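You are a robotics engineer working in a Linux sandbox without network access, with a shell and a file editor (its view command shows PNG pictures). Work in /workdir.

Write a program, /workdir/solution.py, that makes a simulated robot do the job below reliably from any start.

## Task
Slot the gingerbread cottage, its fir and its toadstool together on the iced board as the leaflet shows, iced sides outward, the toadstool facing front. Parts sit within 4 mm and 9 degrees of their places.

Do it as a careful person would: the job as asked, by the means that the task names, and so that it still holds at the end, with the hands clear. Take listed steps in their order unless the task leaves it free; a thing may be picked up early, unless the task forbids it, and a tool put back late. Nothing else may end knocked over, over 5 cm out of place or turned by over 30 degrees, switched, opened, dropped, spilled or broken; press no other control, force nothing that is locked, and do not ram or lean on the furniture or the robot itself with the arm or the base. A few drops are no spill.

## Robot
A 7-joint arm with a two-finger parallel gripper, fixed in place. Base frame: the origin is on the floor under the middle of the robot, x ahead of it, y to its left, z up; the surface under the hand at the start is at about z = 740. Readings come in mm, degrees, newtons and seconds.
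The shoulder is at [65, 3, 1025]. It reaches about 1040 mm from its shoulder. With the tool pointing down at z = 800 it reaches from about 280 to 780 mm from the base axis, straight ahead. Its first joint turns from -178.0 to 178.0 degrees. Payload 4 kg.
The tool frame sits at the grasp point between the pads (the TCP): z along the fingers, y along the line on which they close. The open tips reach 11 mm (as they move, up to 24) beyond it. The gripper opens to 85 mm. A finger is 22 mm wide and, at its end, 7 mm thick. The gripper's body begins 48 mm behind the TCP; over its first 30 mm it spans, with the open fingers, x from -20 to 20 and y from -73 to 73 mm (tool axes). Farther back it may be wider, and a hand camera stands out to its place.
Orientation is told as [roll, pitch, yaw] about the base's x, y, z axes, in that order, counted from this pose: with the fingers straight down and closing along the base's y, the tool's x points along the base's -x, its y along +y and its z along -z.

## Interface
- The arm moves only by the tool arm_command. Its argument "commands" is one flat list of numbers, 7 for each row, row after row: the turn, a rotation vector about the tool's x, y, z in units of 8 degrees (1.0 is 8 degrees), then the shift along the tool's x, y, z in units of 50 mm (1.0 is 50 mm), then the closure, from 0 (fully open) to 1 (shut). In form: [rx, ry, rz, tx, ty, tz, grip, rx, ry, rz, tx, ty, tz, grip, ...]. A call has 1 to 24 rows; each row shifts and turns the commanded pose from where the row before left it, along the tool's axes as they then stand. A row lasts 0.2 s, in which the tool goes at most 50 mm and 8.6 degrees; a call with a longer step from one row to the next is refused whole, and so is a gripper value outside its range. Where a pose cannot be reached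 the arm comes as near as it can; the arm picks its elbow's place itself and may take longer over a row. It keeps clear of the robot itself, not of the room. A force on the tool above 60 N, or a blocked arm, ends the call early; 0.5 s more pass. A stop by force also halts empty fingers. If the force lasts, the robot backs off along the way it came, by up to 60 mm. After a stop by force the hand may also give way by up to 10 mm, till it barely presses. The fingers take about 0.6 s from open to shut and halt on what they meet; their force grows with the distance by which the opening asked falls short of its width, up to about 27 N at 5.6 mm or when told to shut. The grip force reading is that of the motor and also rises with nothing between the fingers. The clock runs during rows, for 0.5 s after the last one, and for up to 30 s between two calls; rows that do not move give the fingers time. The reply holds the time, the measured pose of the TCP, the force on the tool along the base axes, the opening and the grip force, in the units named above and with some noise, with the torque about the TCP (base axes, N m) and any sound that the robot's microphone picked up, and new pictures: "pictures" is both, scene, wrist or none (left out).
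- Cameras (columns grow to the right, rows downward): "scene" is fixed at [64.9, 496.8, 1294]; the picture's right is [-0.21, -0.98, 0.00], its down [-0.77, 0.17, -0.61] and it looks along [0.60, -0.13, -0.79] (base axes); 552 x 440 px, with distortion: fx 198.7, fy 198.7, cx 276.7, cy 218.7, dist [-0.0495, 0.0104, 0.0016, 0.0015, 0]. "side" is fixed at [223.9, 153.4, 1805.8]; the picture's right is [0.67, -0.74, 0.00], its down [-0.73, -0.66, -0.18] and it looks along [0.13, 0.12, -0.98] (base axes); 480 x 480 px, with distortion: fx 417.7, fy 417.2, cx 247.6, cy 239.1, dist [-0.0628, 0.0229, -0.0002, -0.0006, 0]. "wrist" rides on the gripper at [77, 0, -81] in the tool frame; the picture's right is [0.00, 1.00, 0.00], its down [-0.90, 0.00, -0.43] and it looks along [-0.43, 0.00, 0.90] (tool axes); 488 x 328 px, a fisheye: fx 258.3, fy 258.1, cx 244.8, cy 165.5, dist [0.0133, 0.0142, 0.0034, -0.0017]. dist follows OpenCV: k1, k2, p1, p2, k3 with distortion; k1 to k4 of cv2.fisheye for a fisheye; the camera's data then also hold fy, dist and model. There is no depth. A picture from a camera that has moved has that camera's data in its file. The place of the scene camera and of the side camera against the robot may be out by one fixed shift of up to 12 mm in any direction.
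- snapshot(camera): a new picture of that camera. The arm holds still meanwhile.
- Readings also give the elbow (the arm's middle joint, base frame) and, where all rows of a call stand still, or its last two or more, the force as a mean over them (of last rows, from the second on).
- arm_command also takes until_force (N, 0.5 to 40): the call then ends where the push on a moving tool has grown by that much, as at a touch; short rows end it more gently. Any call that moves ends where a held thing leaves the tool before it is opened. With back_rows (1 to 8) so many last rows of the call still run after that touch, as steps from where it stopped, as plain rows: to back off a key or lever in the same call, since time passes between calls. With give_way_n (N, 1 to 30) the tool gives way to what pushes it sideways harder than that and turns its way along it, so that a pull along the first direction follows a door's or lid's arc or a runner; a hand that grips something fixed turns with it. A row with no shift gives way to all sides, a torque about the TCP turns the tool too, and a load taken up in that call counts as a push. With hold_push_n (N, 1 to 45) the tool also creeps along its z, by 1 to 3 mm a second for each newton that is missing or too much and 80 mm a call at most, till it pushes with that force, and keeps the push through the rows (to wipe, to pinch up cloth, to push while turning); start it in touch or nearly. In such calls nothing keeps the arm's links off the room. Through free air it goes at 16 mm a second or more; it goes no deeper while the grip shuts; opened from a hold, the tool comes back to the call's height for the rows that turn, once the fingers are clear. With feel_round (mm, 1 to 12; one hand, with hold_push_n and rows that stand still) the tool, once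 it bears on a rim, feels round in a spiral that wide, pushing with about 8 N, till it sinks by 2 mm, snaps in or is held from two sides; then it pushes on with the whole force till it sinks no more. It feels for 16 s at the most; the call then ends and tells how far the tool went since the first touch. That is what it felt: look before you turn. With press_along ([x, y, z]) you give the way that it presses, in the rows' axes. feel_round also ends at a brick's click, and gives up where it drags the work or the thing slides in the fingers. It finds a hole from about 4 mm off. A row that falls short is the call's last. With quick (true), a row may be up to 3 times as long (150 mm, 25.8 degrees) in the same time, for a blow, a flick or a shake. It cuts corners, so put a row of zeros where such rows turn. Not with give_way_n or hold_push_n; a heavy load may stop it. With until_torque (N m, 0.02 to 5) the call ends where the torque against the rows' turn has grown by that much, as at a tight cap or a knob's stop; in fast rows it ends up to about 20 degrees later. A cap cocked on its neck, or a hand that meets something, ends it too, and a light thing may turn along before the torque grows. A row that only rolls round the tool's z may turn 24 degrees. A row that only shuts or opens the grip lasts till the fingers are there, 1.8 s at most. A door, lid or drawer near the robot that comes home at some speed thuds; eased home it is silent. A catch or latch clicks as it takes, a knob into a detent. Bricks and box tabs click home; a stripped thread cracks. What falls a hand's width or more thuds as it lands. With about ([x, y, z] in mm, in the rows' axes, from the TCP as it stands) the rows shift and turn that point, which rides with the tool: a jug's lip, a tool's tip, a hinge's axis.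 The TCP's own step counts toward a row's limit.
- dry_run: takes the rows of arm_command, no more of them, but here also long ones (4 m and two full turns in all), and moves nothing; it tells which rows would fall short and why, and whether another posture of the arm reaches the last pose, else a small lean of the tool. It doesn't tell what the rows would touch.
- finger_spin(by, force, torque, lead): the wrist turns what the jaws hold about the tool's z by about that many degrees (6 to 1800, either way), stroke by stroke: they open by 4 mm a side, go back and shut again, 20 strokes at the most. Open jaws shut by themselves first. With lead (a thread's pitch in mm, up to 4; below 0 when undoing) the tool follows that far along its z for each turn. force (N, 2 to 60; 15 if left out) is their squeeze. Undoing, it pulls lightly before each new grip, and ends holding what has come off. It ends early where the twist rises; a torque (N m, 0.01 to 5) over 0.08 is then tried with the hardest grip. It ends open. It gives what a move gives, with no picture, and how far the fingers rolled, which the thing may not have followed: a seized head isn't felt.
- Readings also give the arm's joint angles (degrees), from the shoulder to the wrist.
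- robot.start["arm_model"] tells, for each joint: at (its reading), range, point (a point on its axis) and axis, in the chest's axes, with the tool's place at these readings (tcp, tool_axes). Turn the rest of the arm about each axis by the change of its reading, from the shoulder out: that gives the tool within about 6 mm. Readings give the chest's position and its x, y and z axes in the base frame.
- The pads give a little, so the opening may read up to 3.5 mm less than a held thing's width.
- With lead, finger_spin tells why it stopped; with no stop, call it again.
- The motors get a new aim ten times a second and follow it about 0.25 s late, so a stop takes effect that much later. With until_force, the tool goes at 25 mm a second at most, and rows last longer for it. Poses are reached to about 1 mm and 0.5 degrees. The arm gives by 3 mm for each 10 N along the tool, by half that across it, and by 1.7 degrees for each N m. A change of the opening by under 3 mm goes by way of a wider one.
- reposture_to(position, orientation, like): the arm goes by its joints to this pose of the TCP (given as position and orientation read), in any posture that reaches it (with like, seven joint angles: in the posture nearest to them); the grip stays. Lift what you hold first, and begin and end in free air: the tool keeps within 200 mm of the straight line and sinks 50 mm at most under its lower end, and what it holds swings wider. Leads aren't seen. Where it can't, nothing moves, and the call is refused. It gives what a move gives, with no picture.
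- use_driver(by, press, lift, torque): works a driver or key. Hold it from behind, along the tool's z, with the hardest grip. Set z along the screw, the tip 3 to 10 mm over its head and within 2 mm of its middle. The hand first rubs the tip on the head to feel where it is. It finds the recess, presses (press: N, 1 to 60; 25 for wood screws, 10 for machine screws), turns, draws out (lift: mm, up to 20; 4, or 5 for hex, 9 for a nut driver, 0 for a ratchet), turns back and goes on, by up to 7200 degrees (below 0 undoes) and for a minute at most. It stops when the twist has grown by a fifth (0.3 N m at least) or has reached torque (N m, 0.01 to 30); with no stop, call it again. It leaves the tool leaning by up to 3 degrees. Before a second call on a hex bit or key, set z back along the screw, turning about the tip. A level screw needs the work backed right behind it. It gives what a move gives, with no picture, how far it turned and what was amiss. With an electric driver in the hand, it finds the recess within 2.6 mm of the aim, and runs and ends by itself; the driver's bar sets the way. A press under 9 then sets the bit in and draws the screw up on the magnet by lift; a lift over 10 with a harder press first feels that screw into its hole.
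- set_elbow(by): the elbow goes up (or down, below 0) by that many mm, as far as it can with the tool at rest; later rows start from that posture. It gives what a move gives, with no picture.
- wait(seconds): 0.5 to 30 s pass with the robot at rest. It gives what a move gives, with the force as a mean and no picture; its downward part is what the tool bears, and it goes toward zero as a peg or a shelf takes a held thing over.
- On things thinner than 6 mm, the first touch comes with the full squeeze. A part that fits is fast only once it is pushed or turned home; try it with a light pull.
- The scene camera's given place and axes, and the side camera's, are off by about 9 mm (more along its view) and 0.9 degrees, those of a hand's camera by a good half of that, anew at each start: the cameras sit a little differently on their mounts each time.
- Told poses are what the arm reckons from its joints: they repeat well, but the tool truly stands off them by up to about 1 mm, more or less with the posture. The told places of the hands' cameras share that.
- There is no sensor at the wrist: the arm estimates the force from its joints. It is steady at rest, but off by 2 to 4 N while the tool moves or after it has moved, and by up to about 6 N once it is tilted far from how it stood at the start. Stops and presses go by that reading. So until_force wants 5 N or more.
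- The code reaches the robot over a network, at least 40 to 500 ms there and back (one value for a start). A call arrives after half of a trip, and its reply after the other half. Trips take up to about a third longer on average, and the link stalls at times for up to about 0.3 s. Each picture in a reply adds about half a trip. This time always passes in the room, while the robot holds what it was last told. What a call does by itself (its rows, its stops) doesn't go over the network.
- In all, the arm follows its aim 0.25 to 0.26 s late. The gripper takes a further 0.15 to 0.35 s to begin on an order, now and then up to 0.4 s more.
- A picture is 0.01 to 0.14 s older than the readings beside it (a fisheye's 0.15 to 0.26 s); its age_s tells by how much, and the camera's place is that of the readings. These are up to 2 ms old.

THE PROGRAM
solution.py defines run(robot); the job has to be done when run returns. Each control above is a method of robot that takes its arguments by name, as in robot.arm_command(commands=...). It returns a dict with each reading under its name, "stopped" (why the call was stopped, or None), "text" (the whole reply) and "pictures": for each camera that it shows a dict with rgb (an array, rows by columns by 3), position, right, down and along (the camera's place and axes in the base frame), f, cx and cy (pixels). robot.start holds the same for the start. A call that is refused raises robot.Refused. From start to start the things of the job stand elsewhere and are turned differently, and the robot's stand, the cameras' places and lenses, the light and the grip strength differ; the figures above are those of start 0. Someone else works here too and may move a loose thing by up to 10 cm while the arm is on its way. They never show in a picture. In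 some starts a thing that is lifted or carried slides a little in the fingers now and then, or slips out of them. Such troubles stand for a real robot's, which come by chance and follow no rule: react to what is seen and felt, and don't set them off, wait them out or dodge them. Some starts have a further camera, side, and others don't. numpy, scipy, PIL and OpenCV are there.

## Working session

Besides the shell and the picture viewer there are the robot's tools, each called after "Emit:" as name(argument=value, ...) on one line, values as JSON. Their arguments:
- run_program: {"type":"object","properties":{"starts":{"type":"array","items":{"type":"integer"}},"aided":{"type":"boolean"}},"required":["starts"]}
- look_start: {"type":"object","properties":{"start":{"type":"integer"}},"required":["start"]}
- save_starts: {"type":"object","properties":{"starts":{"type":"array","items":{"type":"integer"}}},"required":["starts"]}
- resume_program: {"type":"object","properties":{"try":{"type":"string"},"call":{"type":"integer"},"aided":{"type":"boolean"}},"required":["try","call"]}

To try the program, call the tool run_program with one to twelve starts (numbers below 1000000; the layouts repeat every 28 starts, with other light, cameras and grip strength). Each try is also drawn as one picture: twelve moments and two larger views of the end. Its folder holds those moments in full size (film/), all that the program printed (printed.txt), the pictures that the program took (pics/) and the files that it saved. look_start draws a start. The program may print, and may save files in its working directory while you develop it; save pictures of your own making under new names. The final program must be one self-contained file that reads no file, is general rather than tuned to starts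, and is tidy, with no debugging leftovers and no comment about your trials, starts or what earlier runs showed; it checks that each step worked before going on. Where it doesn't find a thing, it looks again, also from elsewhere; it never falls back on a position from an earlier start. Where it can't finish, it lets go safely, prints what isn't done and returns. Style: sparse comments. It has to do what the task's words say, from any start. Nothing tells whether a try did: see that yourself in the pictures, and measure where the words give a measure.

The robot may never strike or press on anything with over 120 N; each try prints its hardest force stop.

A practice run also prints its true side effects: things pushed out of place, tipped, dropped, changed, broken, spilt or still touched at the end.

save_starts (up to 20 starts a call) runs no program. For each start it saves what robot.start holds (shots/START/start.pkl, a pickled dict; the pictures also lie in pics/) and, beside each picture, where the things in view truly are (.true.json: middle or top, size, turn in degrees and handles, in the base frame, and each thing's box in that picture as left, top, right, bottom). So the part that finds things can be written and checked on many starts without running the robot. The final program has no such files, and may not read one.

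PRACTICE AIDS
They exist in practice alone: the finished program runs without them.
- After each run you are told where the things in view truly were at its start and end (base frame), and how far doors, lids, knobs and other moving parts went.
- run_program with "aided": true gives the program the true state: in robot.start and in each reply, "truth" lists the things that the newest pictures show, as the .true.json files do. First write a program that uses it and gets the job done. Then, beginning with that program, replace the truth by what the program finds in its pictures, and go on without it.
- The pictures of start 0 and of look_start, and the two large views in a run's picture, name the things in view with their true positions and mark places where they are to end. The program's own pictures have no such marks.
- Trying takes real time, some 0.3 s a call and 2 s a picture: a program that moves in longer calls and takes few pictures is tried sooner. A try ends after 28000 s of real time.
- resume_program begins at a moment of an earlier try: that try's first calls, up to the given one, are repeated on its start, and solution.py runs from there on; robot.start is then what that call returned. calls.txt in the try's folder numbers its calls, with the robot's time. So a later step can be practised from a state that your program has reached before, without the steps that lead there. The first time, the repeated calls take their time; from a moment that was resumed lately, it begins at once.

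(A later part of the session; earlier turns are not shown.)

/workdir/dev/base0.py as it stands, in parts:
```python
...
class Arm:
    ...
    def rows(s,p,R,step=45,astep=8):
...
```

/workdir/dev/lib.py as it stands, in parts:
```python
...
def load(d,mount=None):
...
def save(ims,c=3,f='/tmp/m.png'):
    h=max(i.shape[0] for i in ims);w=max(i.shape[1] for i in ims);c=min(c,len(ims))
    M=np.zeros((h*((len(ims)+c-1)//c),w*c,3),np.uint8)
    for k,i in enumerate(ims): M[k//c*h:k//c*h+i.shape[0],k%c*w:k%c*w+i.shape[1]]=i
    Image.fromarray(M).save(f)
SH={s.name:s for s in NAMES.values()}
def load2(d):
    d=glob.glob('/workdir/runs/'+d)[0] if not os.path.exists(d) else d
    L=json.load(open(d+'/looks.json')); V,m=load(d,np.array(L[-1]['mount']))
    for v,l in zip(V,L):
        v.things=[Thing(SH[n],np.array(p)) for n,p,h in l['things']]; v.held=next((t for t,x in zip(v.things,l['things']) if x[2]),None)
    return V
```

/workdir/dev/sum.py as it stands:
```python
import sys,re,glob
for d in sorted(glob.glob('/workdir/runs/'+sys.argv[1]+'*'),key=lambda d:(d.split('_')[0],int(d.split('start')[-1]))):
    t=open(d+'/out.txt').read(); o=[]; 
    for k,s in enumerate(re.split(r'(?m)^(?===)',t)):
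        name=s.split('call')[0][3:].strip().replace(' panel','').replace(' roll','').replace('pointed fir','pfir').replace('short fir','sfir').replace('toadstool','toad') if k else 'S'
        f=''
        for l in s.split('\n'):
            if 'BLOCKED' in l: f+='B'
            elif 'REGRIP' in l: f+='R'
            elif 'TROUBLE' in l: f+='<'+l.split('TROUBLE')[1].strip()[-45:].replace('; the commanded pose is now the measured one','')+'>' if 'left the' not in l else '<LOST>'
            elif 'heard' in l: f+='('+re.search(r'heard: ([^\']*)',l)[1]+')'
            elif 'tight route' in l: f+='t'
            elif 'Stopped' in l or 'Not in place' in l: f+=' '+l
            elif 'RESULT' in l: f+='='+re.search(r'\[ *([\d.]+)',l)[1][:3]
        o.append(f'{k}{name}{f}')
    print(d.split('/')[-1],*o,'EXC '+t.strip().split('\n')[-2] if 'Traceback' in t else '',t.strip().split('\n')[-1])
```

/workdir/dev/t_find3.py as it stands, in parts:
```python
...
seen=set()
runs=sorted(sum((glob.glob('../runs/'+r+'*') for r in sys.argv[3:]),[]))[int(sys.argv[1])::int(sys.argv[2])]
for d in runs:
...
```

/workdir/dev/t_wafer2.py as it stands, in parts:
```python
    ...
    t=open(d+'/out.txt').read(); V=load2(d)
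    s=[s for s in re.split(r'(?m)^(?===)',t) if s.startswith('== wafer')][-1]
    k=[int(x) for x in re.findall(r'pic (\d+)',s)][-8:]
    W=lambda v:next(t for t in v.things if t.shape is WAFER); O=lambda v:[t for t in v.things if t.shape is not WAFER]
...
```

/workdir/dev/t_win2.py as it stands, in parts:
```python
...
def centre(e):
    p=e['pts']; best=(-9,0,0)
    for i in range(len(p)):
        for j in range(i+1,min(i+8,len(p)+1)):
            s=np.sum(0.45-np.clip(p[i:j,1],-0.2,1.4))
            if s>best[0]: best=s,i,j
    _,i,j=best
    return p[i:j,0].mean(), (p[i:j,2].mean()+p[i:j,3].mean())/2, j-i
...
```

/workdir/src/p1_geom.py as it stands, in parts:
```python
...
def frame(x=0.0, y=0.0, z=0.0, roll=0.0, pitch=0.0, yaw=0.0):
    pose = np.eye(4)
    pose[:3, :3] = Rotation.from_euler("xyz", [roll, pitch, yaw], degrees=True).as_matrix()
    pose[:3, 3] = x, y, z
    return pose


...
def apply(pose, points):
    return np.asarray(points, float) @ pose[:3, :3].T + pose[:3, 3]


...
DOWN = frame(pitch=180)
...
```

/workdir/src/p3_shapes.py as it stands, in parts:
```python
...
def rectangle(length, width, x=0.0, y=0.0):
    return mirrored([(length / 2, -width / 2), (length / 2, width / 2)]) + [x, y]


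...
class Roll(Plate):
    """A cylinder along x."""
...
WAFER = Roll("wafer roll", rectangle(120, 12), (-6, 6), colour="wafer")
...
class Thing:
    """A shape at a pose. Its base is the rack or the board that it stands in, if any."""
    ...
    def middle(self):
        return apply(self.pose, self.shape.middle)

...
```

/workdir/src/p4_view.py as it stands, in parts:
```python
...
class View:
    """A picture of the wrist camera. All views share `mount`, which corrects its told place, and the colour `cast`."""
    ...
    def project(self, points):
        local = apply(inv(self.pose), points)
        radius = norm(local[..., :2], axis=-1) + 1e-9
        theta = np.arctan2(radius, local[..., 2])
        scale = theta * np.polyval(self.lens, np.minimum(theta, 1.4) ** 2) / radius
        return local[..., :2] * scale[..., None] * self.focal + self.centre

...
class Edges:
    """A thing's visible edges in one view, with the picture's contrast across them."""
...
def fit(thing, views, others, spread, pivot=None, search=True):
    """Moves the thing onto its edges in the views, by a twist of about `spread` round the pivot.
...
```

```bash
cd /workdir; python dev/sum.py 030; python dev/sum.py 029; for s in 104 98 95; do echo; echo "#### $s"; awk '/^== wafer/,/^== short/' runs/030_start$s/out.txt | head -70; done
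```

```text
030_start94 0S Stopped: the long rack is nowhere to be seen Not in place: wall, wall, gable, gable, roof panel, roof panel, wafer roll, short fir, pointed fir, toadstool.  cpu 40 pics 42
030_start95 0S 1wall=0.3 2wallBR=0.4 3gable=0.5 4gable=0.3 5roof=0.7 6roof<LOST> 7roof=0.6 8wafer=0.5 9sfir=0.4 10pfir=0.7 11toad=0.8 12inspect=0.5=0.4=0.5=0.5=1.0=0.2=0.5=0.7=1.1=1.3  cpu 59 pics 129
030_start96 0S 1wall=0.3 2wallBR=0.2 3gable=0.4 4gable=0.8 5roof=0.6 6roof=0.6 7wafer=0.2 8sfirBRBRBR=0.2 9pfir=1.0 10toadBR=0.8 11inspect=0.4=0.5=0.7=0.8=0.9=0.4=0.8=0.6=1.1=0.8  cpu 56 pics 138
030_start97 0S 1wallBR=0.5 2wall=0.3 3gable=0.4 4gable=0.5 5roof=0.3 6roof=0.8 7wafer=0.4 8sfir=0.4 9pfir=0.2 10toadBR=1. 11inspect=0.6=1.0=0.5=0.7=0.5=0.6=0.1=0.8=0.1=0.7  cpu 55 pics 126
030_start98 0S 1wall=0.9 2wall=0.7 3gable=1.7 4gable=1.0 5roof=0.8 6roof=1.1 7wafer=1.5 8sfir=1.1 9pfir=1.6 10toad=1.9 11inspect=0.8=1.0=1.6=0.9=1.2=1.3=3.0=2.3=1.4=1.1=1.8  cpu 55 pics 122
030_start99 0S 1aside 2wall=0.3 3wall=0.3 4gable=0.9 5gable=1.1 6roof=1.8 7roof=1.5 8wafer=0.5 9sfir=0.6 10pfir=0.5 11toad=0.8 12inspect=0.4=0.2=0.8=0.9=1.1=1.3=0.4=0.7=0.1=0.8  cpu 59 pics 124
030_start100 0S 1wall=0.9 2wall=0.6 3gable=0.4 4gable=1.1 5roof=0.8 6roof=0.5 7wafer=1.7 8sfir=0.8 9pfir=0.8 10toad=1.3 11inspect=0.9=0.5=1.2=0.9=0.7=0.5=2.0=0.9=0.7=1.1  cpu 56 pics 118
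030_start101 0S 1wallBR=0.3 2wall=0.5 3gable=0.6 4gable=0.8 5roof=0.7 6roof=0.6 7wafer=1.2 8sfir=0.7 9pfir=0.4 10toad=1.1 11inspect=0.6=0.6=0.8=0.6=0.9=0.8=1.2=0.6=0.5=1.1  cpu 55 pics 122
030_start102 0S 1wall=0.4 2wall=0.6 3gable=1.1 4gable=1.1 5roof=0.5 6roof=0.8 7wafer< the row's line, as far along as the tool got> 8wafer< the row's line, as far along as the tool got> 9wafer< the row's line, as far along as the tool got> 10wafer=0.6 11sfir=0.9 12pfir=0.6 13toad=1.4 14inspect=0.5=0.9=0.9=1.3=0.6=0.7=0.7=0.9=0.4=1.4  cpu 59 pics 127
030_start103 0S 1wall=0.6 2wall=0.5 3gable=0.8 4gable=0.9 5roof=0.2 6roof=0.9 7wafer=0.3 8sfir=0.7 9pfir=1. 10toad=0.7 11inspect=1.1=0.8=0.4=0.8=0.3=0.6=0.4=0.9=0.9=0.7  cpu 55 pics 118
030_start104 0S 1wall=0.6 2wall=0.3 3gable=0.7 4gable=0.9 5roof=0.3 6roof=1.8 7wafer=3.0<the wafer roll does not sit in its place> 8wafer<the wafer roll has moved> 9wafer(crash)<LOST> 10wafer<the wafer roll has moved> 11wafer<the wafer roll has moved> 12wafer<the wafer roll has moved> 13wafer<the wafer roll has moved> 14wafer<the wafer roll has moved> Stopped: the wafer roll has moved Not in place: wafer roll, short fir, pointed fir, toadstool.  cpu 53 pics 106
030_start105 0S 1aside 2wall=0.5 3wallBR=0.3 4gable=0.8 5gable=0.9 6roof=0.4 7roof=0.7 8wafer=0.8 9sfirBR=0.7 10pfir=0.4 11toad=0.9 12inspect=0.4=0.3=0.4=1.=1.1=0.9=0.6=0.8=0.2=1.0  cpu 60 pics 133
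029_start59 0S 1aside 2wall=0.4 3wall=0.3 4gable=0.6 5gable=1. 6roof=0.6 7roof=0.6 8wafer=1.0 9sfir=0.8 10pfirBR=1.0 11toad=1.1 12inspect=0.7=0.9=0.7=0.9=1.1=0.6=1.8=0.9=0.8=1.2  cpu 60 pics 128
029_start68 0S 1wall=0.3 2wall=0.8 3gable=0.5 4gable=0.8 5roof=1.5 6roof(thud)<LOST> 7roof=0.5 8wafer=1.6 9sfir=0.5 10pfir=0.5 11toadBR=0.8 12inspect=0.5=0.3=0.8=0.6=2.0=1.2=1.4=0.6=0.4=0.6  cpu 62 pics 130
029_start77 0S 1aside 2wall=0.9 3wallBR=0.6 4gable=0.8 5gable=1.2 6roof<the roof panel has moved> 7roof=1.4 8roof=0.7 9wafer=1.0 10sfir=0.9 11pfir=0.2 12toad=1.3 13inspect=0.3=0.8=0.8=1.1=1.6=0.5=0.8=1.1=0.9=1.2  cpu 63 pics 132
029_start89 0S 1wall=0.5 2wall=0.6 3gable=0.7 4gable=0.8 5roof<the roof panel has moved> 6roof=1. 7roof=1.1 8wafer=1.3 9sfir=0.6 10pfir=0.6 11toad=1.2 12inspect=0.7=0.5=0.7=0.8=0.5=0.8=1.9=1.0=1.1=1.0  cpu 57 pics 121
029_start90 0S 1wall=0.1 2wall=0.4 3gable=0.6 4gable=1.0 5roof=1.0 6roof=0.5 7wafer=0.8 8sfirBR=0.5 9pfir=1.1 10toadBRBR=0.8 11inspect=1.5=0.6=0.6=0.9=1.1=1.=0.8=1.2=1.2=1.1  cpu 57 pics 131
029_start91 0S 1wall=0.7 2wall=0.9 3gable=0.6 4gable=1.0 5roof=0.7 6roof=0.2 7wafer=0.2 8sfir=1.4 9pfir=0.7 10toad=1.4 11inspect=0.7=0.0=1.6=1.5=1.3=0.3=0.3=2.0=1.7=2.1  cpu 57 pics 120
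029_start92 0S 1wall=0.4 2wall=0.6 3gable=0.9 4gable=1.1 5roof=0.7 6roof<LOST> 7roof=1.2 8wafer=1.0 9sfir=0.2 10pfir=1.1 11toad=1.4 12inspect=0.8=0.6=1.0=1.5=1.3=1.1=0.7=0.8=1.1=1.3  cpu 59 pics 125
029_start93 0S 1wall=0.4 2wallBR=0.5 3gable=0.8 4gable=0.9 5roof=0.7 6roof=1.0 7wafer=1.8 8sfir=1.1 9pfir=1.6 10toad=1.4 11inspect=1.=1.0=0.6=0.7=1.2=0.6=2.0=0.8=0.9=1.2  cpu 56 pics 122

#### 104
== wafer roll call 250
      [pic 77 call 252]
      [pic 78 call 254]
   find stray [442.01 424.7  746.88] 90 0.88 0.99
   find stray [442.01 424.7  746.87] 90 0.87 1.0
   find stray [441.99 424.7  746.85] 90 0.88 1.0
   find stray [442.01 424.7  746.87] 90 0.88 1.0
   find stray [442.01 424.7  746.87] 90 0.87 1.0
   find stray [442.   424.7  746.87] 90 0.86 1.0
   find stray [442.01 424.7  746.87] 90 0.88 0.99
   find stray [442.01 424.7  746.88] 90 0.87 0.99
   find stray [442.01 424.7  746.88] 90 0.86 0.99
   plan 2.1 pick [ 48. 572. 767.  -8.  -6.   1.] put [ 73. 457. 883.  48.   0.   0.]
      [pic 79 call 256]
      refit wafer roll 1 0.93 [ 1.52  0.06 -0.24  0.    1.05  0.16]
      refit wafer roll 3 0.89 [ 0.04 -0.03 -0.1   0.    0.04 -0.08]
      settle 1 [ 0.77  0.08 -0.44]
      squeeze 11.4 12.3 1.8 2.2
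      [pic 80 call 261]
      [pic 81 call 265]
      base board 0.96 [ 0.81 -0.67  0.08  0.02 -0.01 -0.12]
      gauge 0.66 [-0.31  0.2  -0.41 -0.87  0.52  0.75] 12.3 2.2
      [pic 82 call 267]
      base board 0.96 [ 0.03 -0.01  0.2   0.02 -0.03  0.04]
      settle 2 [ 0.02 -0.17 -0.68]
      [pic 83 call 274]
      [pic 84 call 276]
      base board 0.95 [-0.23  0.06 -0.03 -0.    0.01 -0.03]
      refit wafer roll 2 0.61 [1.45 0.07 0.15 0.   0.06 0.1 ]
      refit wafer roll 2 0.74 [ 1.58 -0.1   2.57  0.   -1.76  0.45]
   RESULT wafer roll [3.01 1.81] [ 1.58 -0.1   2.57 -0.   -1.76  0.45]
   TROUBLE the wafer roll does not sit in its place
== wafer roll call 277
      [pic 85 call 279]
      [pic 86 call 281]
      base board 0.94 [-0.27 -0.19  0.1  -0.01 -0.05  0.02]
      refit wafer roll 2 0.53 [-1.12  0.02 -0.21 -0.    0.07 -0.16]
      refit wafer roll 2 0.73 [-1.31  0.96 -1.43 -0.    0.48 -1.02]
   plan 3.4 pick [ 73. 456. 885.  47.   1.  -1.] put [ 73. 457. 883.  48.   0.   0.]
      [pic 87 call 283]
      refit wafer roll 1 0.43 [ 1.41 -0.01 -0.   -0.   -0.   -0.  ]
   TROUBLE the wafer roll has moved
== wafer roll call 284
      [pic 88 call 286]
      [pic 89 call 288]
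      base board 0.95 [-0.03  0.26 -0.16 -0.01  0.02 -0.03]
      refit wafer roll 2 0.71 [ 0.9  -0.66  0.28  0.    0.03 -0.08]
   plan 3.4 pick [ 73. 457. 885.  47.   1.  -1.] put [ 73. 457. 883.  48.  -0.   0.]
      [pic 90 call 290]
      refit wafer roll 1 0.65 [ 0.1  -0.03  0.    0.    0.   -0.  ]
      refit wafer roll 3 0.72 [ 0.01 -0.18  0.05 -0.    0.02 -0.01]
      settle 2 [-0.12 -0.42 -0.56]
   !! call 294 arm_command ['heard: crash', 'stopped in row 2: the held thing left the tool; the commanded pose is now the measured one'] stopped in row 2: the held thing left the tool; the commanded pose is now the measured one
   TROUBLE stopped in row 2: the held thing left the tool; the commanded pose is now the measured one
== wafer roll call 295
      [pic 91 call 297]
      [pic 92 call 299]
      base board 0.97 [ 0.1  -0.01 -0.03  0.02 -0.    0.06]
      refit wafer roll 2 0.73 [10.9   0.79  0.4   0.    0.22 -0.02]
   plan 3.0 pick [ 74. 464. 885.  46.   1.  -1.] put [ 73. 457. 883.  48.  -0.   0.]
      [pic 93 call 301]
      refit wafer roll 1 0.32 [-4.38  0.02 -0.    0.   -0.   -0.  ]
   TROUBLE the wafer roll has moved
== wafer roll call 302
      [pic 94 call 304]
      [pic 95 call 306]
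      base board 0.96 [-0.06  0.15 -0.04 -0.    0.   -0.01]
      refit wafer roll 2 0.71 [-10.37   0.18   0.03  -0.     0.07  -0.17]
   plan 2.9 pick [ 73. 457. 885.  47.   1.  -1.] put [ 73. 457. 883.  48.   0.   0.]
      [pic 96 call 308]

#### 98
== wafer roll call 238
      [pic 77 call 240]
      [pic 78 call 242]
   find stray [605.42  69.93 746.42] 90 0.99 0.94
   find stray [605.43  69.94 746.4 ] 90 0.99 0.97
   find stray [605.44  69.95 746.41] 90 0.99 0.97
   find stray [605.42  69.93 746.41] 90 0.99 0.97
   find stray [605.42  69.94 746.4 ] 90 0.99 0.97
   find stray [605.43  69.94 746.4 ] 90 0.99 0.97
   find stray [605.43  69.95 746.39] 90 0.99 0.97
   find stray [605.44  69.93 746.42] 90 0.99 0.97
   find stray [605.43  69.94 746.39] 90 0.99 0.94
   plan 3.6 pick [  7. 553. 766.  34.  13.   9.] put [ 57. 441. 884. -76.  -0.   0.]
      [pic 79 call 244]
      refit wafer roll 1 0.99 [ 0.55  0.08 -0.11  0.    0.59  0.28]
      refit wafer roll 3 0.97 [-0.43 -0.06  0.11 -0.   -0.37 -0.16]
      settle 0 [-0.33 -0.42 -0.48]
      squeeze 11.4 12.4 3.2 3.4
      [pic 80 call 248]
      [pic 81 call 252]
      base board 0.96 [ 0.48  0.31 -0.01  0.05 -0.02  0.01]
      gauge 0.8 [-1.63  0.17 -0.34 -0.83  0.19 -0.31] 12.4 3.4
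      [pic 82 call 254]
      base board 0.93 [-0.06 -0.05 -0.19  0.06 -0.   -0.02]
      settle 1 [ 0.14 -0.13 -1.07]
      [pic 83 call 260]
      [pic 84 call 262]
      base board 0.96 [-0.7  -0.24  0.32  0.01 -0.07  0.01]
      refit wafer roll 2 0.57 [-2.14  0.31  0.24 -0.    0.06 -0.21]
      refit wafer roll 2 0.66 [-1.43  0.58  0.27  0.    1.06  0.07]
   RESULT wafer roll [1.57 1.06] [-1.43  0.58  0.27  0.    1.06  0.07]
== short fir call 262

#### 95
== wafer roll call 301
      [pic 88 call 303]
      [pic 89 call 305]
   find stray [344.26 295.54 746.23] 90 0.91 0.93
   find stray [344.26 295.54 746.21] 90 0.9 0.94
   find stray [344.27 295.54 746.22] 90 0.91 0.94
   find stray [344.27 295.55 746.23] 90 0.91 0.94
   find stray [344.27 295.55 746.22] 90 0.91 0.94
   find stray [344.27 295.55 746.22] 90 0.91 0.94
   find stray [344.26 295.54 746.21] 90 0.9 0.94
   find stray [344.25 295.54 746.19] 90 0.91 0.94
   find stray [344.27 295.53 746.21] 90 0.9 0.94
   plan 1.9 pick [ 46. 410. 766. -15.  -4.   1.] put [ 55. 577. 883.  48.  -0.  -0.]
      [pic 90 call 307]
      refit wafer roll 1 0.97 [ 1.6   0.35 -0.19  0.    0.78  0.01]
      refit wafer roll 3 0.91 [-1.36 -0.18  0.33  0.   -0.61 -0.04]
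      settle 0 [-0.19 -0.44  0.55]
      squeeze 11.4 12.5 0.7 1.3
      squeeze 11.4 12.5 2.7 2.0
      [pic 91 call 314]
      [pic 92 call 318]
      base board 0.97 [ 0.23  0.01 -0.06 -0.02  0.03  0.06]
      gauge 0.84 [-0.08  0.01 -0.34 -0.07 -0.21 -0.07] 12.5 2.9
      [pic 93 call 320]
      base board 0.96 [-0.06  0.06 -0.18 -0.    0.06 -0.05]
      settle 2 [ 0.34 -0.27  0.32]
      [pic 94 call 327]
      [pic 95 call 329]
      base board 0.95 [ 0.31 -0.08  0.15 -0.03 -0.02  0.05]
      refit wafer roll 2 0.7 [-0.18  0.35  0.32  0.    0.    0.02]
   RESULT wafer roll [0.51 0.02] [-0.18  0.35  0.32 -0.    0.    0.02]
== short fir call 329
```

```bash
cd /workdir; ls runs/030_start104 runs/030_start104/film | head -40; cat dev/show.py
```

```text
runs/030_start104:
calls.log
calls.txt
film
film.png
looks.json
out.txt
pics
pics.json
printed.txt
solution.py

runs/030_start104/film:
00_0s.png
01_27s.png
02_50s.png
03_104s.png
04_132s.png
05_167s.png
06_197s.png
07_245s.png
08_307s.png
09_380s.png
10_446s.png
11_538s.png
from lib import *
import argparse
ap=argparse.ArgumentParser(); ap.add_argument('run'); ap.add_argument('k',nargs='+',type=int); ap.add_argument('-c',type=int,default=2); ap.add_argument('-s',type=float,default=1.6); ap.add_argument('--crop',default=''); ap.add_argument('-n',action='store_true')
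a=ap.parse_args(); V=load2(a.run)
save([draw(V[k],[] if a.n else V[k].things,a.s,mask=not a.n,crop=[int(x) for x in a.crop.split(',')] if a.crop else None,label=k) for k in a.k],a.c)
```

```bash
cd /workdir/dev; export OMP_NUM_THREADS=1; python show.py 030_start104 80 81 83 84 91 92 -c 2 -s 1.7 -n
```

```text
(no output)
```

View /tmp/m.png

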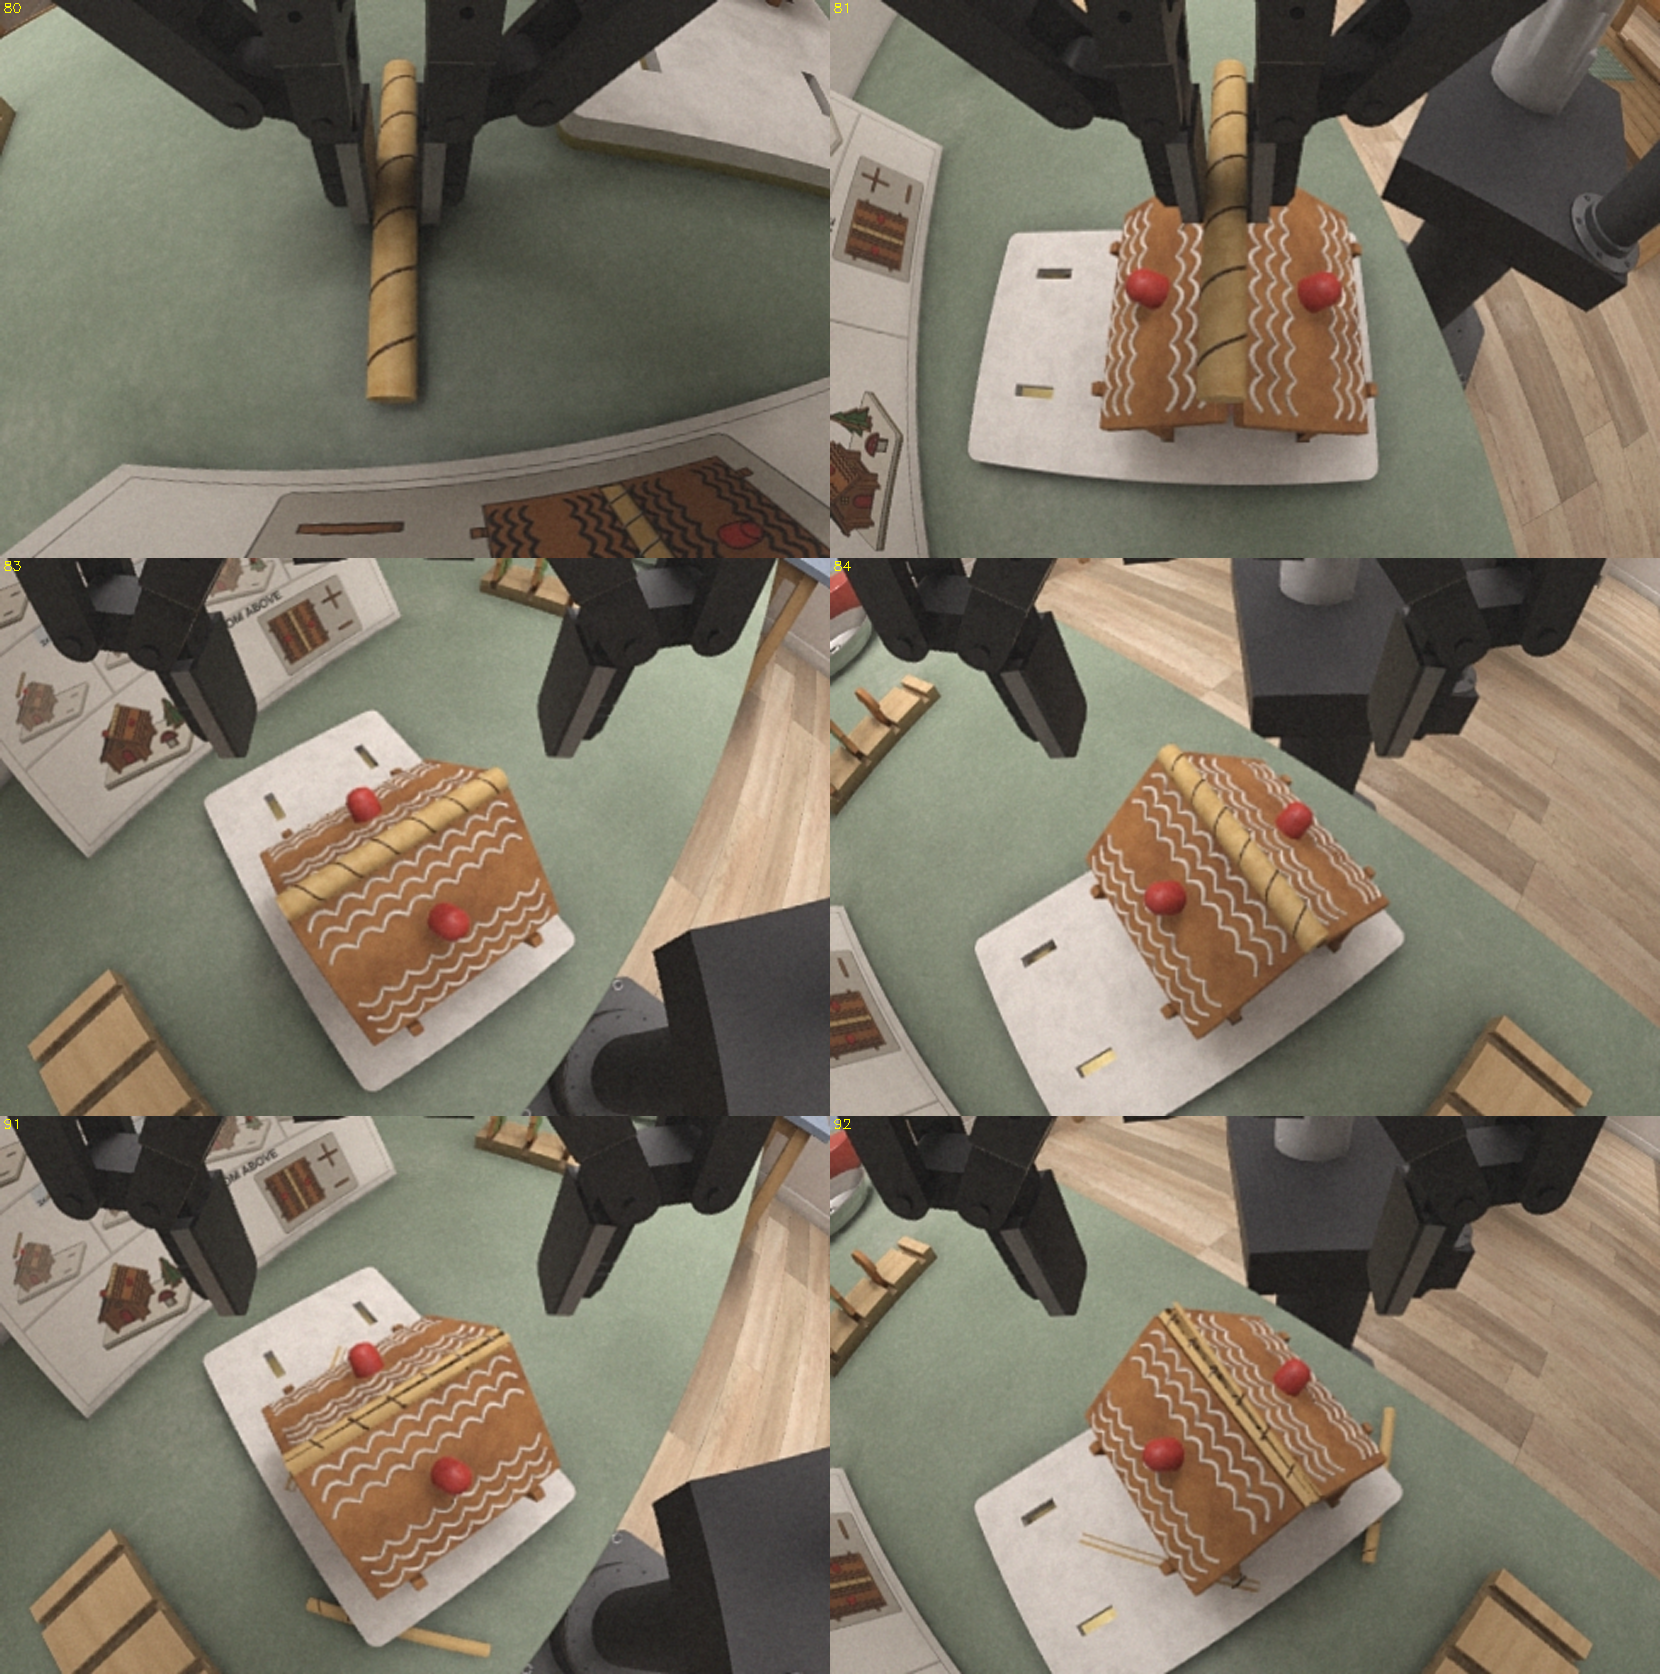

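```bash
cd /workdir/dev; export OMP_NUM_THREADS=1; cat > t_wafer3.py <<'E'
from lib import *
import re
ims=[]
for d in sys.argv[1:]:
    d='../runs/'+d
    t=open(d+'/out.txt').read(); V=load2(d)
    s=[s for s in re.split(r'(?m)^(?===)',t) if s.startswith('== wafer')][0]
    k=[int(x) for x in re.findall(r'pic (\d+)',s)][-8:]
    W=lambda v:next(t for t in v.things if t.shape is WAFER)
    for j in (0,1,2,3,4,6,7):
        v=V[k[j]]; w=W(V[k[2]]) if j<3 else W(v)
        e=Edges(w,v,[],2)
        for sgn in (-1,1):
            c=v.project(apply(w.pose,[60*sgn,0,0])); x0,y0=(c-22).astype(int); S=5
            pad=cv2.copyMakeBorder(v.rgb,60,60,60,60,cv2.BORDER_CONSTANT)
            im=cv2.resize(pad[y0+60:y0+104,x0+60:x0+104],None,fx=S,fy=S,interpolation=cv2.INTER_CUBIC)
            for p in e.pixels: cv2.circle(im,tuple(np.round((p-[x0,y0]+.5)*S-.5).astype(int).tolist()),1,(0,255,255),-1)
            cv2.putText(im,f'{j} {sgn}',(3,12),0,.45,(255,255,0)); ims.append(im)
ims=[ims[14*r+2*j+s] for r in range(len(ims)//14) for s in (0,1) for j in range(7)]
save(ims,7)
E
python t_wafer3.py 030_start104 030_start98 030_start100; cat ../shots/0/pics/*scene.true.json 2>/dev/null | head -c 600; ls ../shots/0
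```

```text
{"time_s": 0.0, "things": [{"name": "iced cottage board", "centre": [338.0, 379.0, 748.0], "size": [260.0, 170.0, 16.0], "yaw": 125.0, "tilt": 0, "foot_top_z": [740.0, 756.0], "box": [245, 214, 339, 304]}, {"name": "gingerbread wall", "centre": [61.0, 431.0, 785.0], "size": [120.0, 7.0, 70.0], "yaw": -37.0, "tilt": 0, "foot_top_z": [750.0, 820.0], "box": [293, 331, 318, 397]}, {"name": "gingerbread gable", "centre": [122.0, 511.0, 799.0], "size": [145.0, 7.0, 99.0], "yaw": -37.0, "tilt": 0, "foot_top_z": [750.0, 849.0], "box": [245, 308, 279, 376]}, {"name": "gingerbread roof panel", "centre":pics
start.pkl
```

View /tmp/m.png

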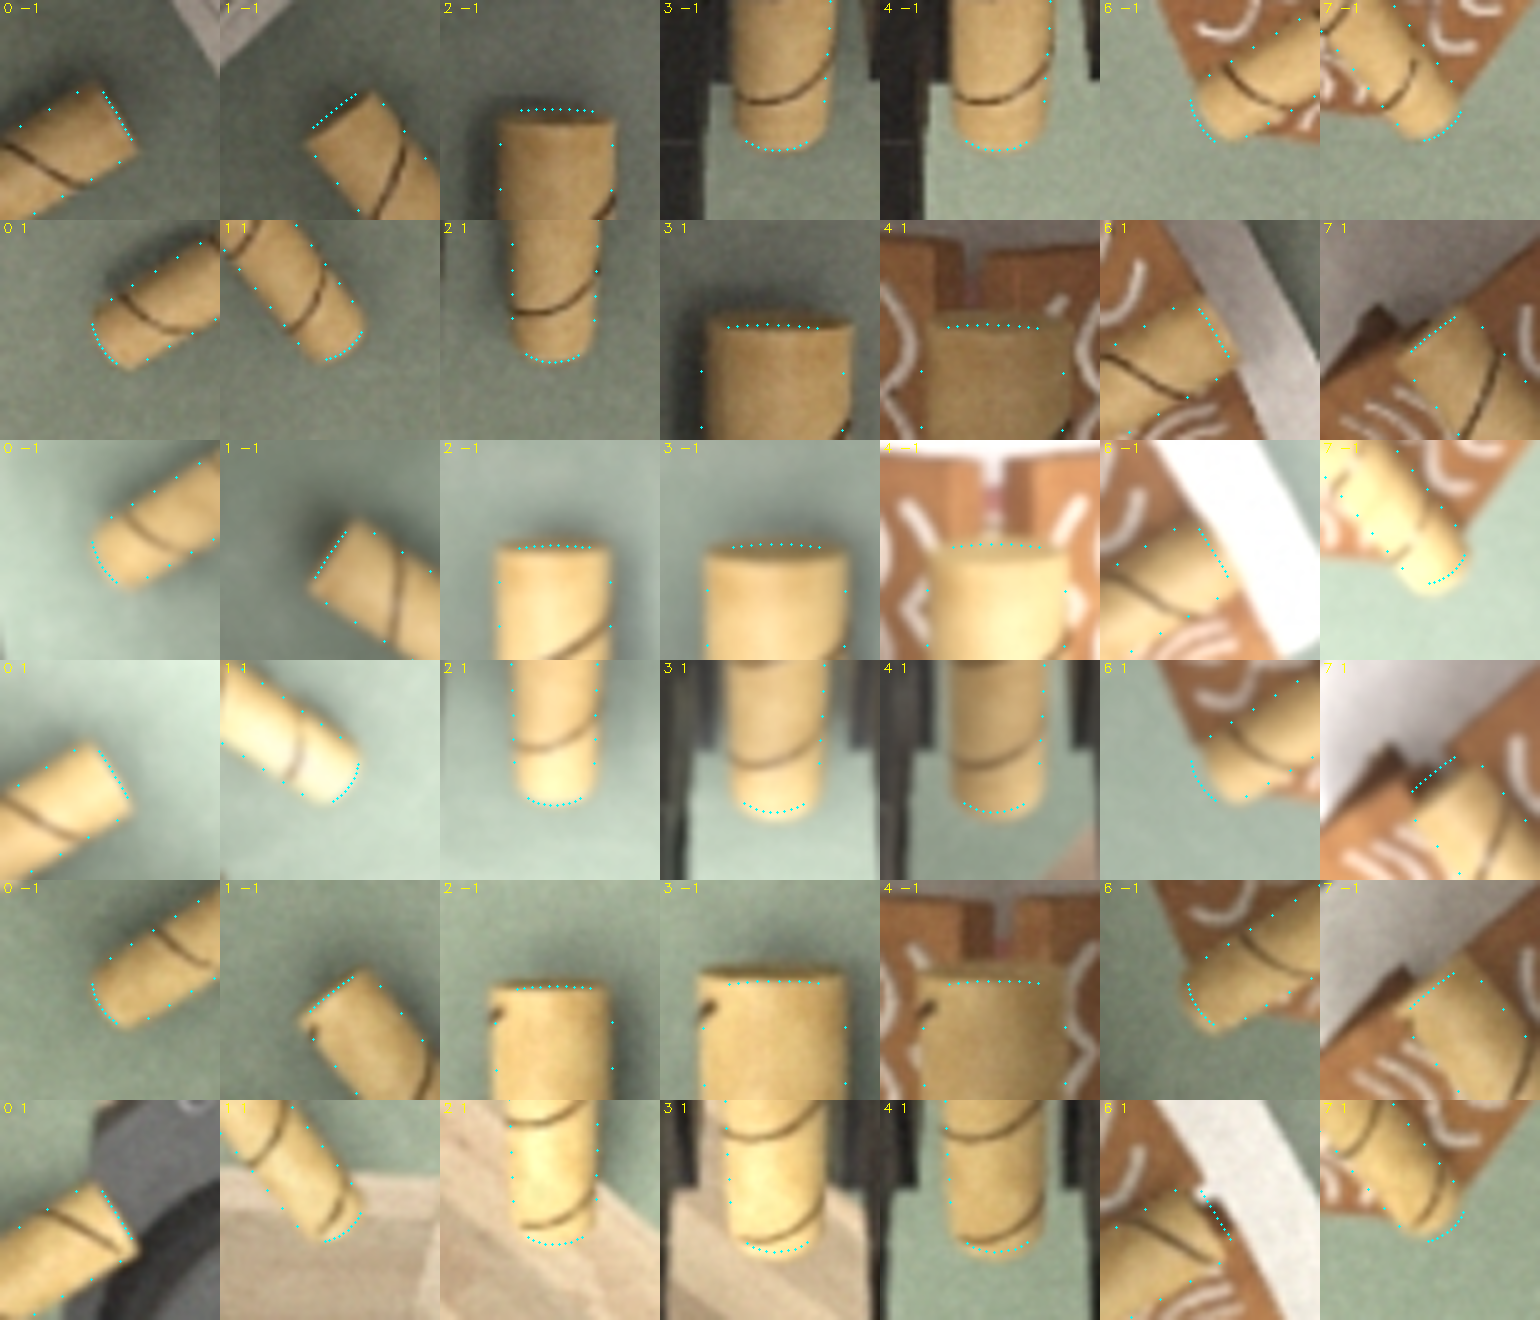

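```bash
cd /workdir/dev; export OMP_NUM_THREADS=1; cat > t_wafer4.py <<'E'
from lib import *
import re
D=[]
for d in sorted(glob.glob('../runs/029*')+glob.glob('../runs/030*')+glob.glob('../runs/026*')):
    t=open(d+'/out.txt').read()
    if '== inspect' not in t: continue
    V=load2(d)
    S=re.split(r'(?m)^(?===)',t)
    s=[s for s in S if s.startswith('== wafer')][-1]
    k=[int(x) for x in re.findall(r'pic (\d+)',s)][-8:]
    ki=[int(x) for x in re.findall(r'pic (\d+)',[s for s in S if s.startswith('== inspect')][0])][:3]
    L=[l for l in open(d+'/calls.log')]
    c0=V[k[5]].meta['call']; c1=V[k[6]].meta['call']
    rel=None
    for l in L[c0:c1]:
        m=re.match(r'\d+ arm_command \d+ \S+ \[(.*?)\] \[(.*?)\] \[.*?\] (\S+)',l)
        if m and float(m[3])<14: rel=frame(*eval(m[1]),*eval(m[2]))@DOWN
    D.append((d[8:],[V[i] for i in k],[V[i] for i in ki],rel))
import pickle
def strip(v): 
    return dict(rgb=v.rgb,f=v.focal[0],fy=v.focal[1],cx=v.centre[0],cy=v.centre[1],dist=list(v.lens[:-1][::-1]),tool=v.tool,opening=v.opening,mount=v.mount,cast=v.cast,things=[(t.shape.name,t.pose) for t in v.things])
pickle.dump([(n,[strip(v) for v in a],[strip(v) for v in b],r) for n,a,b,r in D],open('/tmp/wafer.pkl','wb'))
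print(len(D))
E
time python t_wafer4.py
cat > t_wafer5.py <<'E'
from lib import *
def mk(j):
    v=View(j,j['tool'],j['opening'],j['mount'],j['cast']); v.things=[Thing(SH[n],p) for n,p in j['things']]; return v
D=[(n,[mk(j) for j in a],[mk(j) for j in b],r) for n,a,b,r in pickle.load(open('/tmp/wafer.pkl','rb'))]
W=lambda v:next(t for t in v.things if t.shape is WAFER); O=lambda v:[t for t in v.things if t.shape is not WAFER]
if __name__=='__main__':
  for L,R in ((120,6),(120.6,6.2),(121,6.4)):
    sh=Roll('w',rectangle(L,2*R),(-R,R),colour='wafer'); rows=[]
    for n,a,b,rel in D:
        t=Thing(sh,W(a[2]).pose); m0=fit(t,a[:3],O(a[0]),[3,3,2,0,2,2])
        g0=(inv(a[3].tool)@t.pose)[:3,3]
        h=Thing(sh,t.pose); m1=fit(h,[a[3]],O(a[3]),[4,.5,.3,0,.3,1]); g1=(inv(a[3].tool)@h.pose)[:3,3]
        h=Thing(sh,a[4].tool@inv(a[3].tool)@t.pose); m2=fit(h,[a[4]],O(a[4]),[4,.5,.3,0,3,1]); g2=(inv(a[4].tool)@h.pose)[:3,3]
        r=Thing(sh,W(a[6]).pose); m3=fit(r,a[6:],O(a[6]),[10,.5,.5,0,.4,.4]); g3=(inv(rel)@r.pose)[:3,3]
        r=Thing(sh,W(a[6]).pose); m4=fit(r,b,O(b[0]),[10,.5,.5,0,.4,.4]); g4=(inv(rel)@r.pose)[:3,3]
        goal=(inv(rel)@W(a[6]).pose)[:3,3]
        rows.append([m0,m1,m2,m3,m4,t.middle[2]-740,g1[0]-g0[0],g2[0]-g0[0],g3[0]-g0[0],g4[0]-g0[0],goal[0]-g0[0],g3[2]-g0[2]])
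        if L==120: print('%-13s'%n,np.array(rows[-1]))
    print(L,R,'\n',np.mean(rows,0),'\n',np.std(rows,0))
E
time python t_wafer5.py
```

```text
26
026_start59   [ 0.9   0.91  0.85  0.82  0.82  7.33 -1.48 -1.53  0.   -0.13 -2.57  1.38]
026_start68   [ 1.    1.    0.88  0.87  0.79  5.85 -0.01 -0.29  0.18 -0.43 -0.63  0.53]
026_start77   [ 0.93  0.71  0.74  0.71  0.78  6.51 -1.73  0.14  0.34  0.54 -0.03  0.78]
026_start78   [ 0.98  0.8   0.88  0.84  0.84  6.78 -3.9   0.   -0.16 -0.39  0.11  0.79]
026_start84   [ 0.81  0.93  0.76  0.84  0.82  5.64 -1.4   0.02 -0.11 -0.01 -0.19  1.38]
026_start86   [ 0.89  0.91  0.75  0.81  0.76  7.16 -0.24 -2.57 -0.27 -0.32 -0.24  0.53]
026_start87   [ 0.95  0.89  0.74  0.87  0.86  6.73 -0.49  0.66  0.3   0.62 -0.13 -0.49]
026_start89   [ 0.81  0.8   0.66  0.84  0.82  6.05 -1.32 -1.37  0.72  1.03 -0.53  0.02]
029_start59   [ 0.88  0.95  0.87  0.83  0.79  6.39 -0.85 -0.94  0.65  1.11 -0.84  0.31]
029_start68   [ 0.96  0.9   0.83  0.8   0.8   5.74  0.1   0.44  0.59  0.69 -0.95 -1.54]
029_start77   [ 0.92  0.87  0.91  0.81  0.77  7.63 -0.85  0.68  0.56  0.6   1.38  0.93]
029_start89   [ 0.85  0.95  0.7   0.81  0.81  5.98 -0.87 -0.89  0.79  1.05 -0.65  0.12]
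029_start90   [ 0.91  0.86  0.64  0.8   0.78  7.28 -1.54 -1.48  0.16  0.18 -0.8   0.22]
029_start91   [ 0.94  0.76  0.87  0.79  0.75  4.49 -0.05 -0.24  0.26  0.2   0.23 -0.25]
029_start92   [ 0.92  0.98  0.7   0.64  0.66  6.65 -0.74 -0.97  0.44  0.74 -0.66  0.62]
029_start93   [ 0.88  0.76  0.77  0.82  0.81  5.04 -2.56 -2.57 -0.44 -0.19 -2.14  1.03]
030_start100  [ 0.96  0.98  0.89  0.87  0.88  5.59 -0.49 -0.56  0.57  1.02 -1.02  1.93]
030_start101  [ 0.88  0.93  0.74  0.81  0.78  5.87 -0.74 -0.81  1.01  0.81 -0.04  0.88]
030_start102  [ 0.95  0.91  0.79  0.86  0.74  6.42  0.05  0.09 -0.12 -0.52  0.47  0.39]
030_start103  [ 0.9   0.93  0.95  0.87  0.84 16.37 -0.43 -0.44 -0.07 -0.25  0.13  0.1 ]
030_start105  [ 0.92  0.88  0.78  0.86  0.85  6.53 -1.41  0.15 -0.29  0.06  0.48  0.86]
030_start95   [ 0.9   0.73  0.79  0.71  0.83  6.4  -1.77 -0.04  0.08  0.18 -0.18  0.11]
030_start96   [ 0.97  1.    0.88  0.9   0.8   6.89 -0.01 -0.04 -0.34  0.02 -0.49 -0.07]
030_start97   [ 0.92  0.76  0.78  0.89  0.88  7.19 -2.11 -0.18 -0.12  0.28  0.12  1.21]
030_start98   [ 0.96  0.93  0.78  0.61  0.68  6.4  -0.87 -1.13  1.04  0.94 -1.33  2.1 ]
030_start99   [ 0.9   0.8   0.84  0.85  0.8   6.04 -3.74  0.04 -0.01  0.39  0.33  0.3 ]
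120 6 
 [ 0.91  0.88  0.8   0.81  0.8   6.73 -1.13 -0.53  0.22  0.32 -0.39  0.54] 
 [0.05 0.08 0.08 0.07 0.05 2.05 1.04 0.85 0.41 0.5  0.8  0.74]
120.6 6.2 
 [ 0.91  0.9   0.83  0.78  0.79  6.48 -1.47 -0.77  0.22  0.29 -0.38  0.38] 
 [0.05 0.09 0.09 0.07 0.06 2.11 1.12 0.87 0.44 0.41 0.83 0.83]
121 6.4 
 [ 0.86  0.88  0.84  0.73  0.75  6.24 -1.35 -0.95  0.36  0.35 -0.3   0.14] 
 [0.06 0.09 0.08 0.09 0.08 2.11 0.87 0.84 0.53 0.41 0.83 0.85]
real	0m43.512s
user	0m34.140s
sys	0m2.488s

real	0m12.323s
user	0m11.955s
sys	0m0.216s
```

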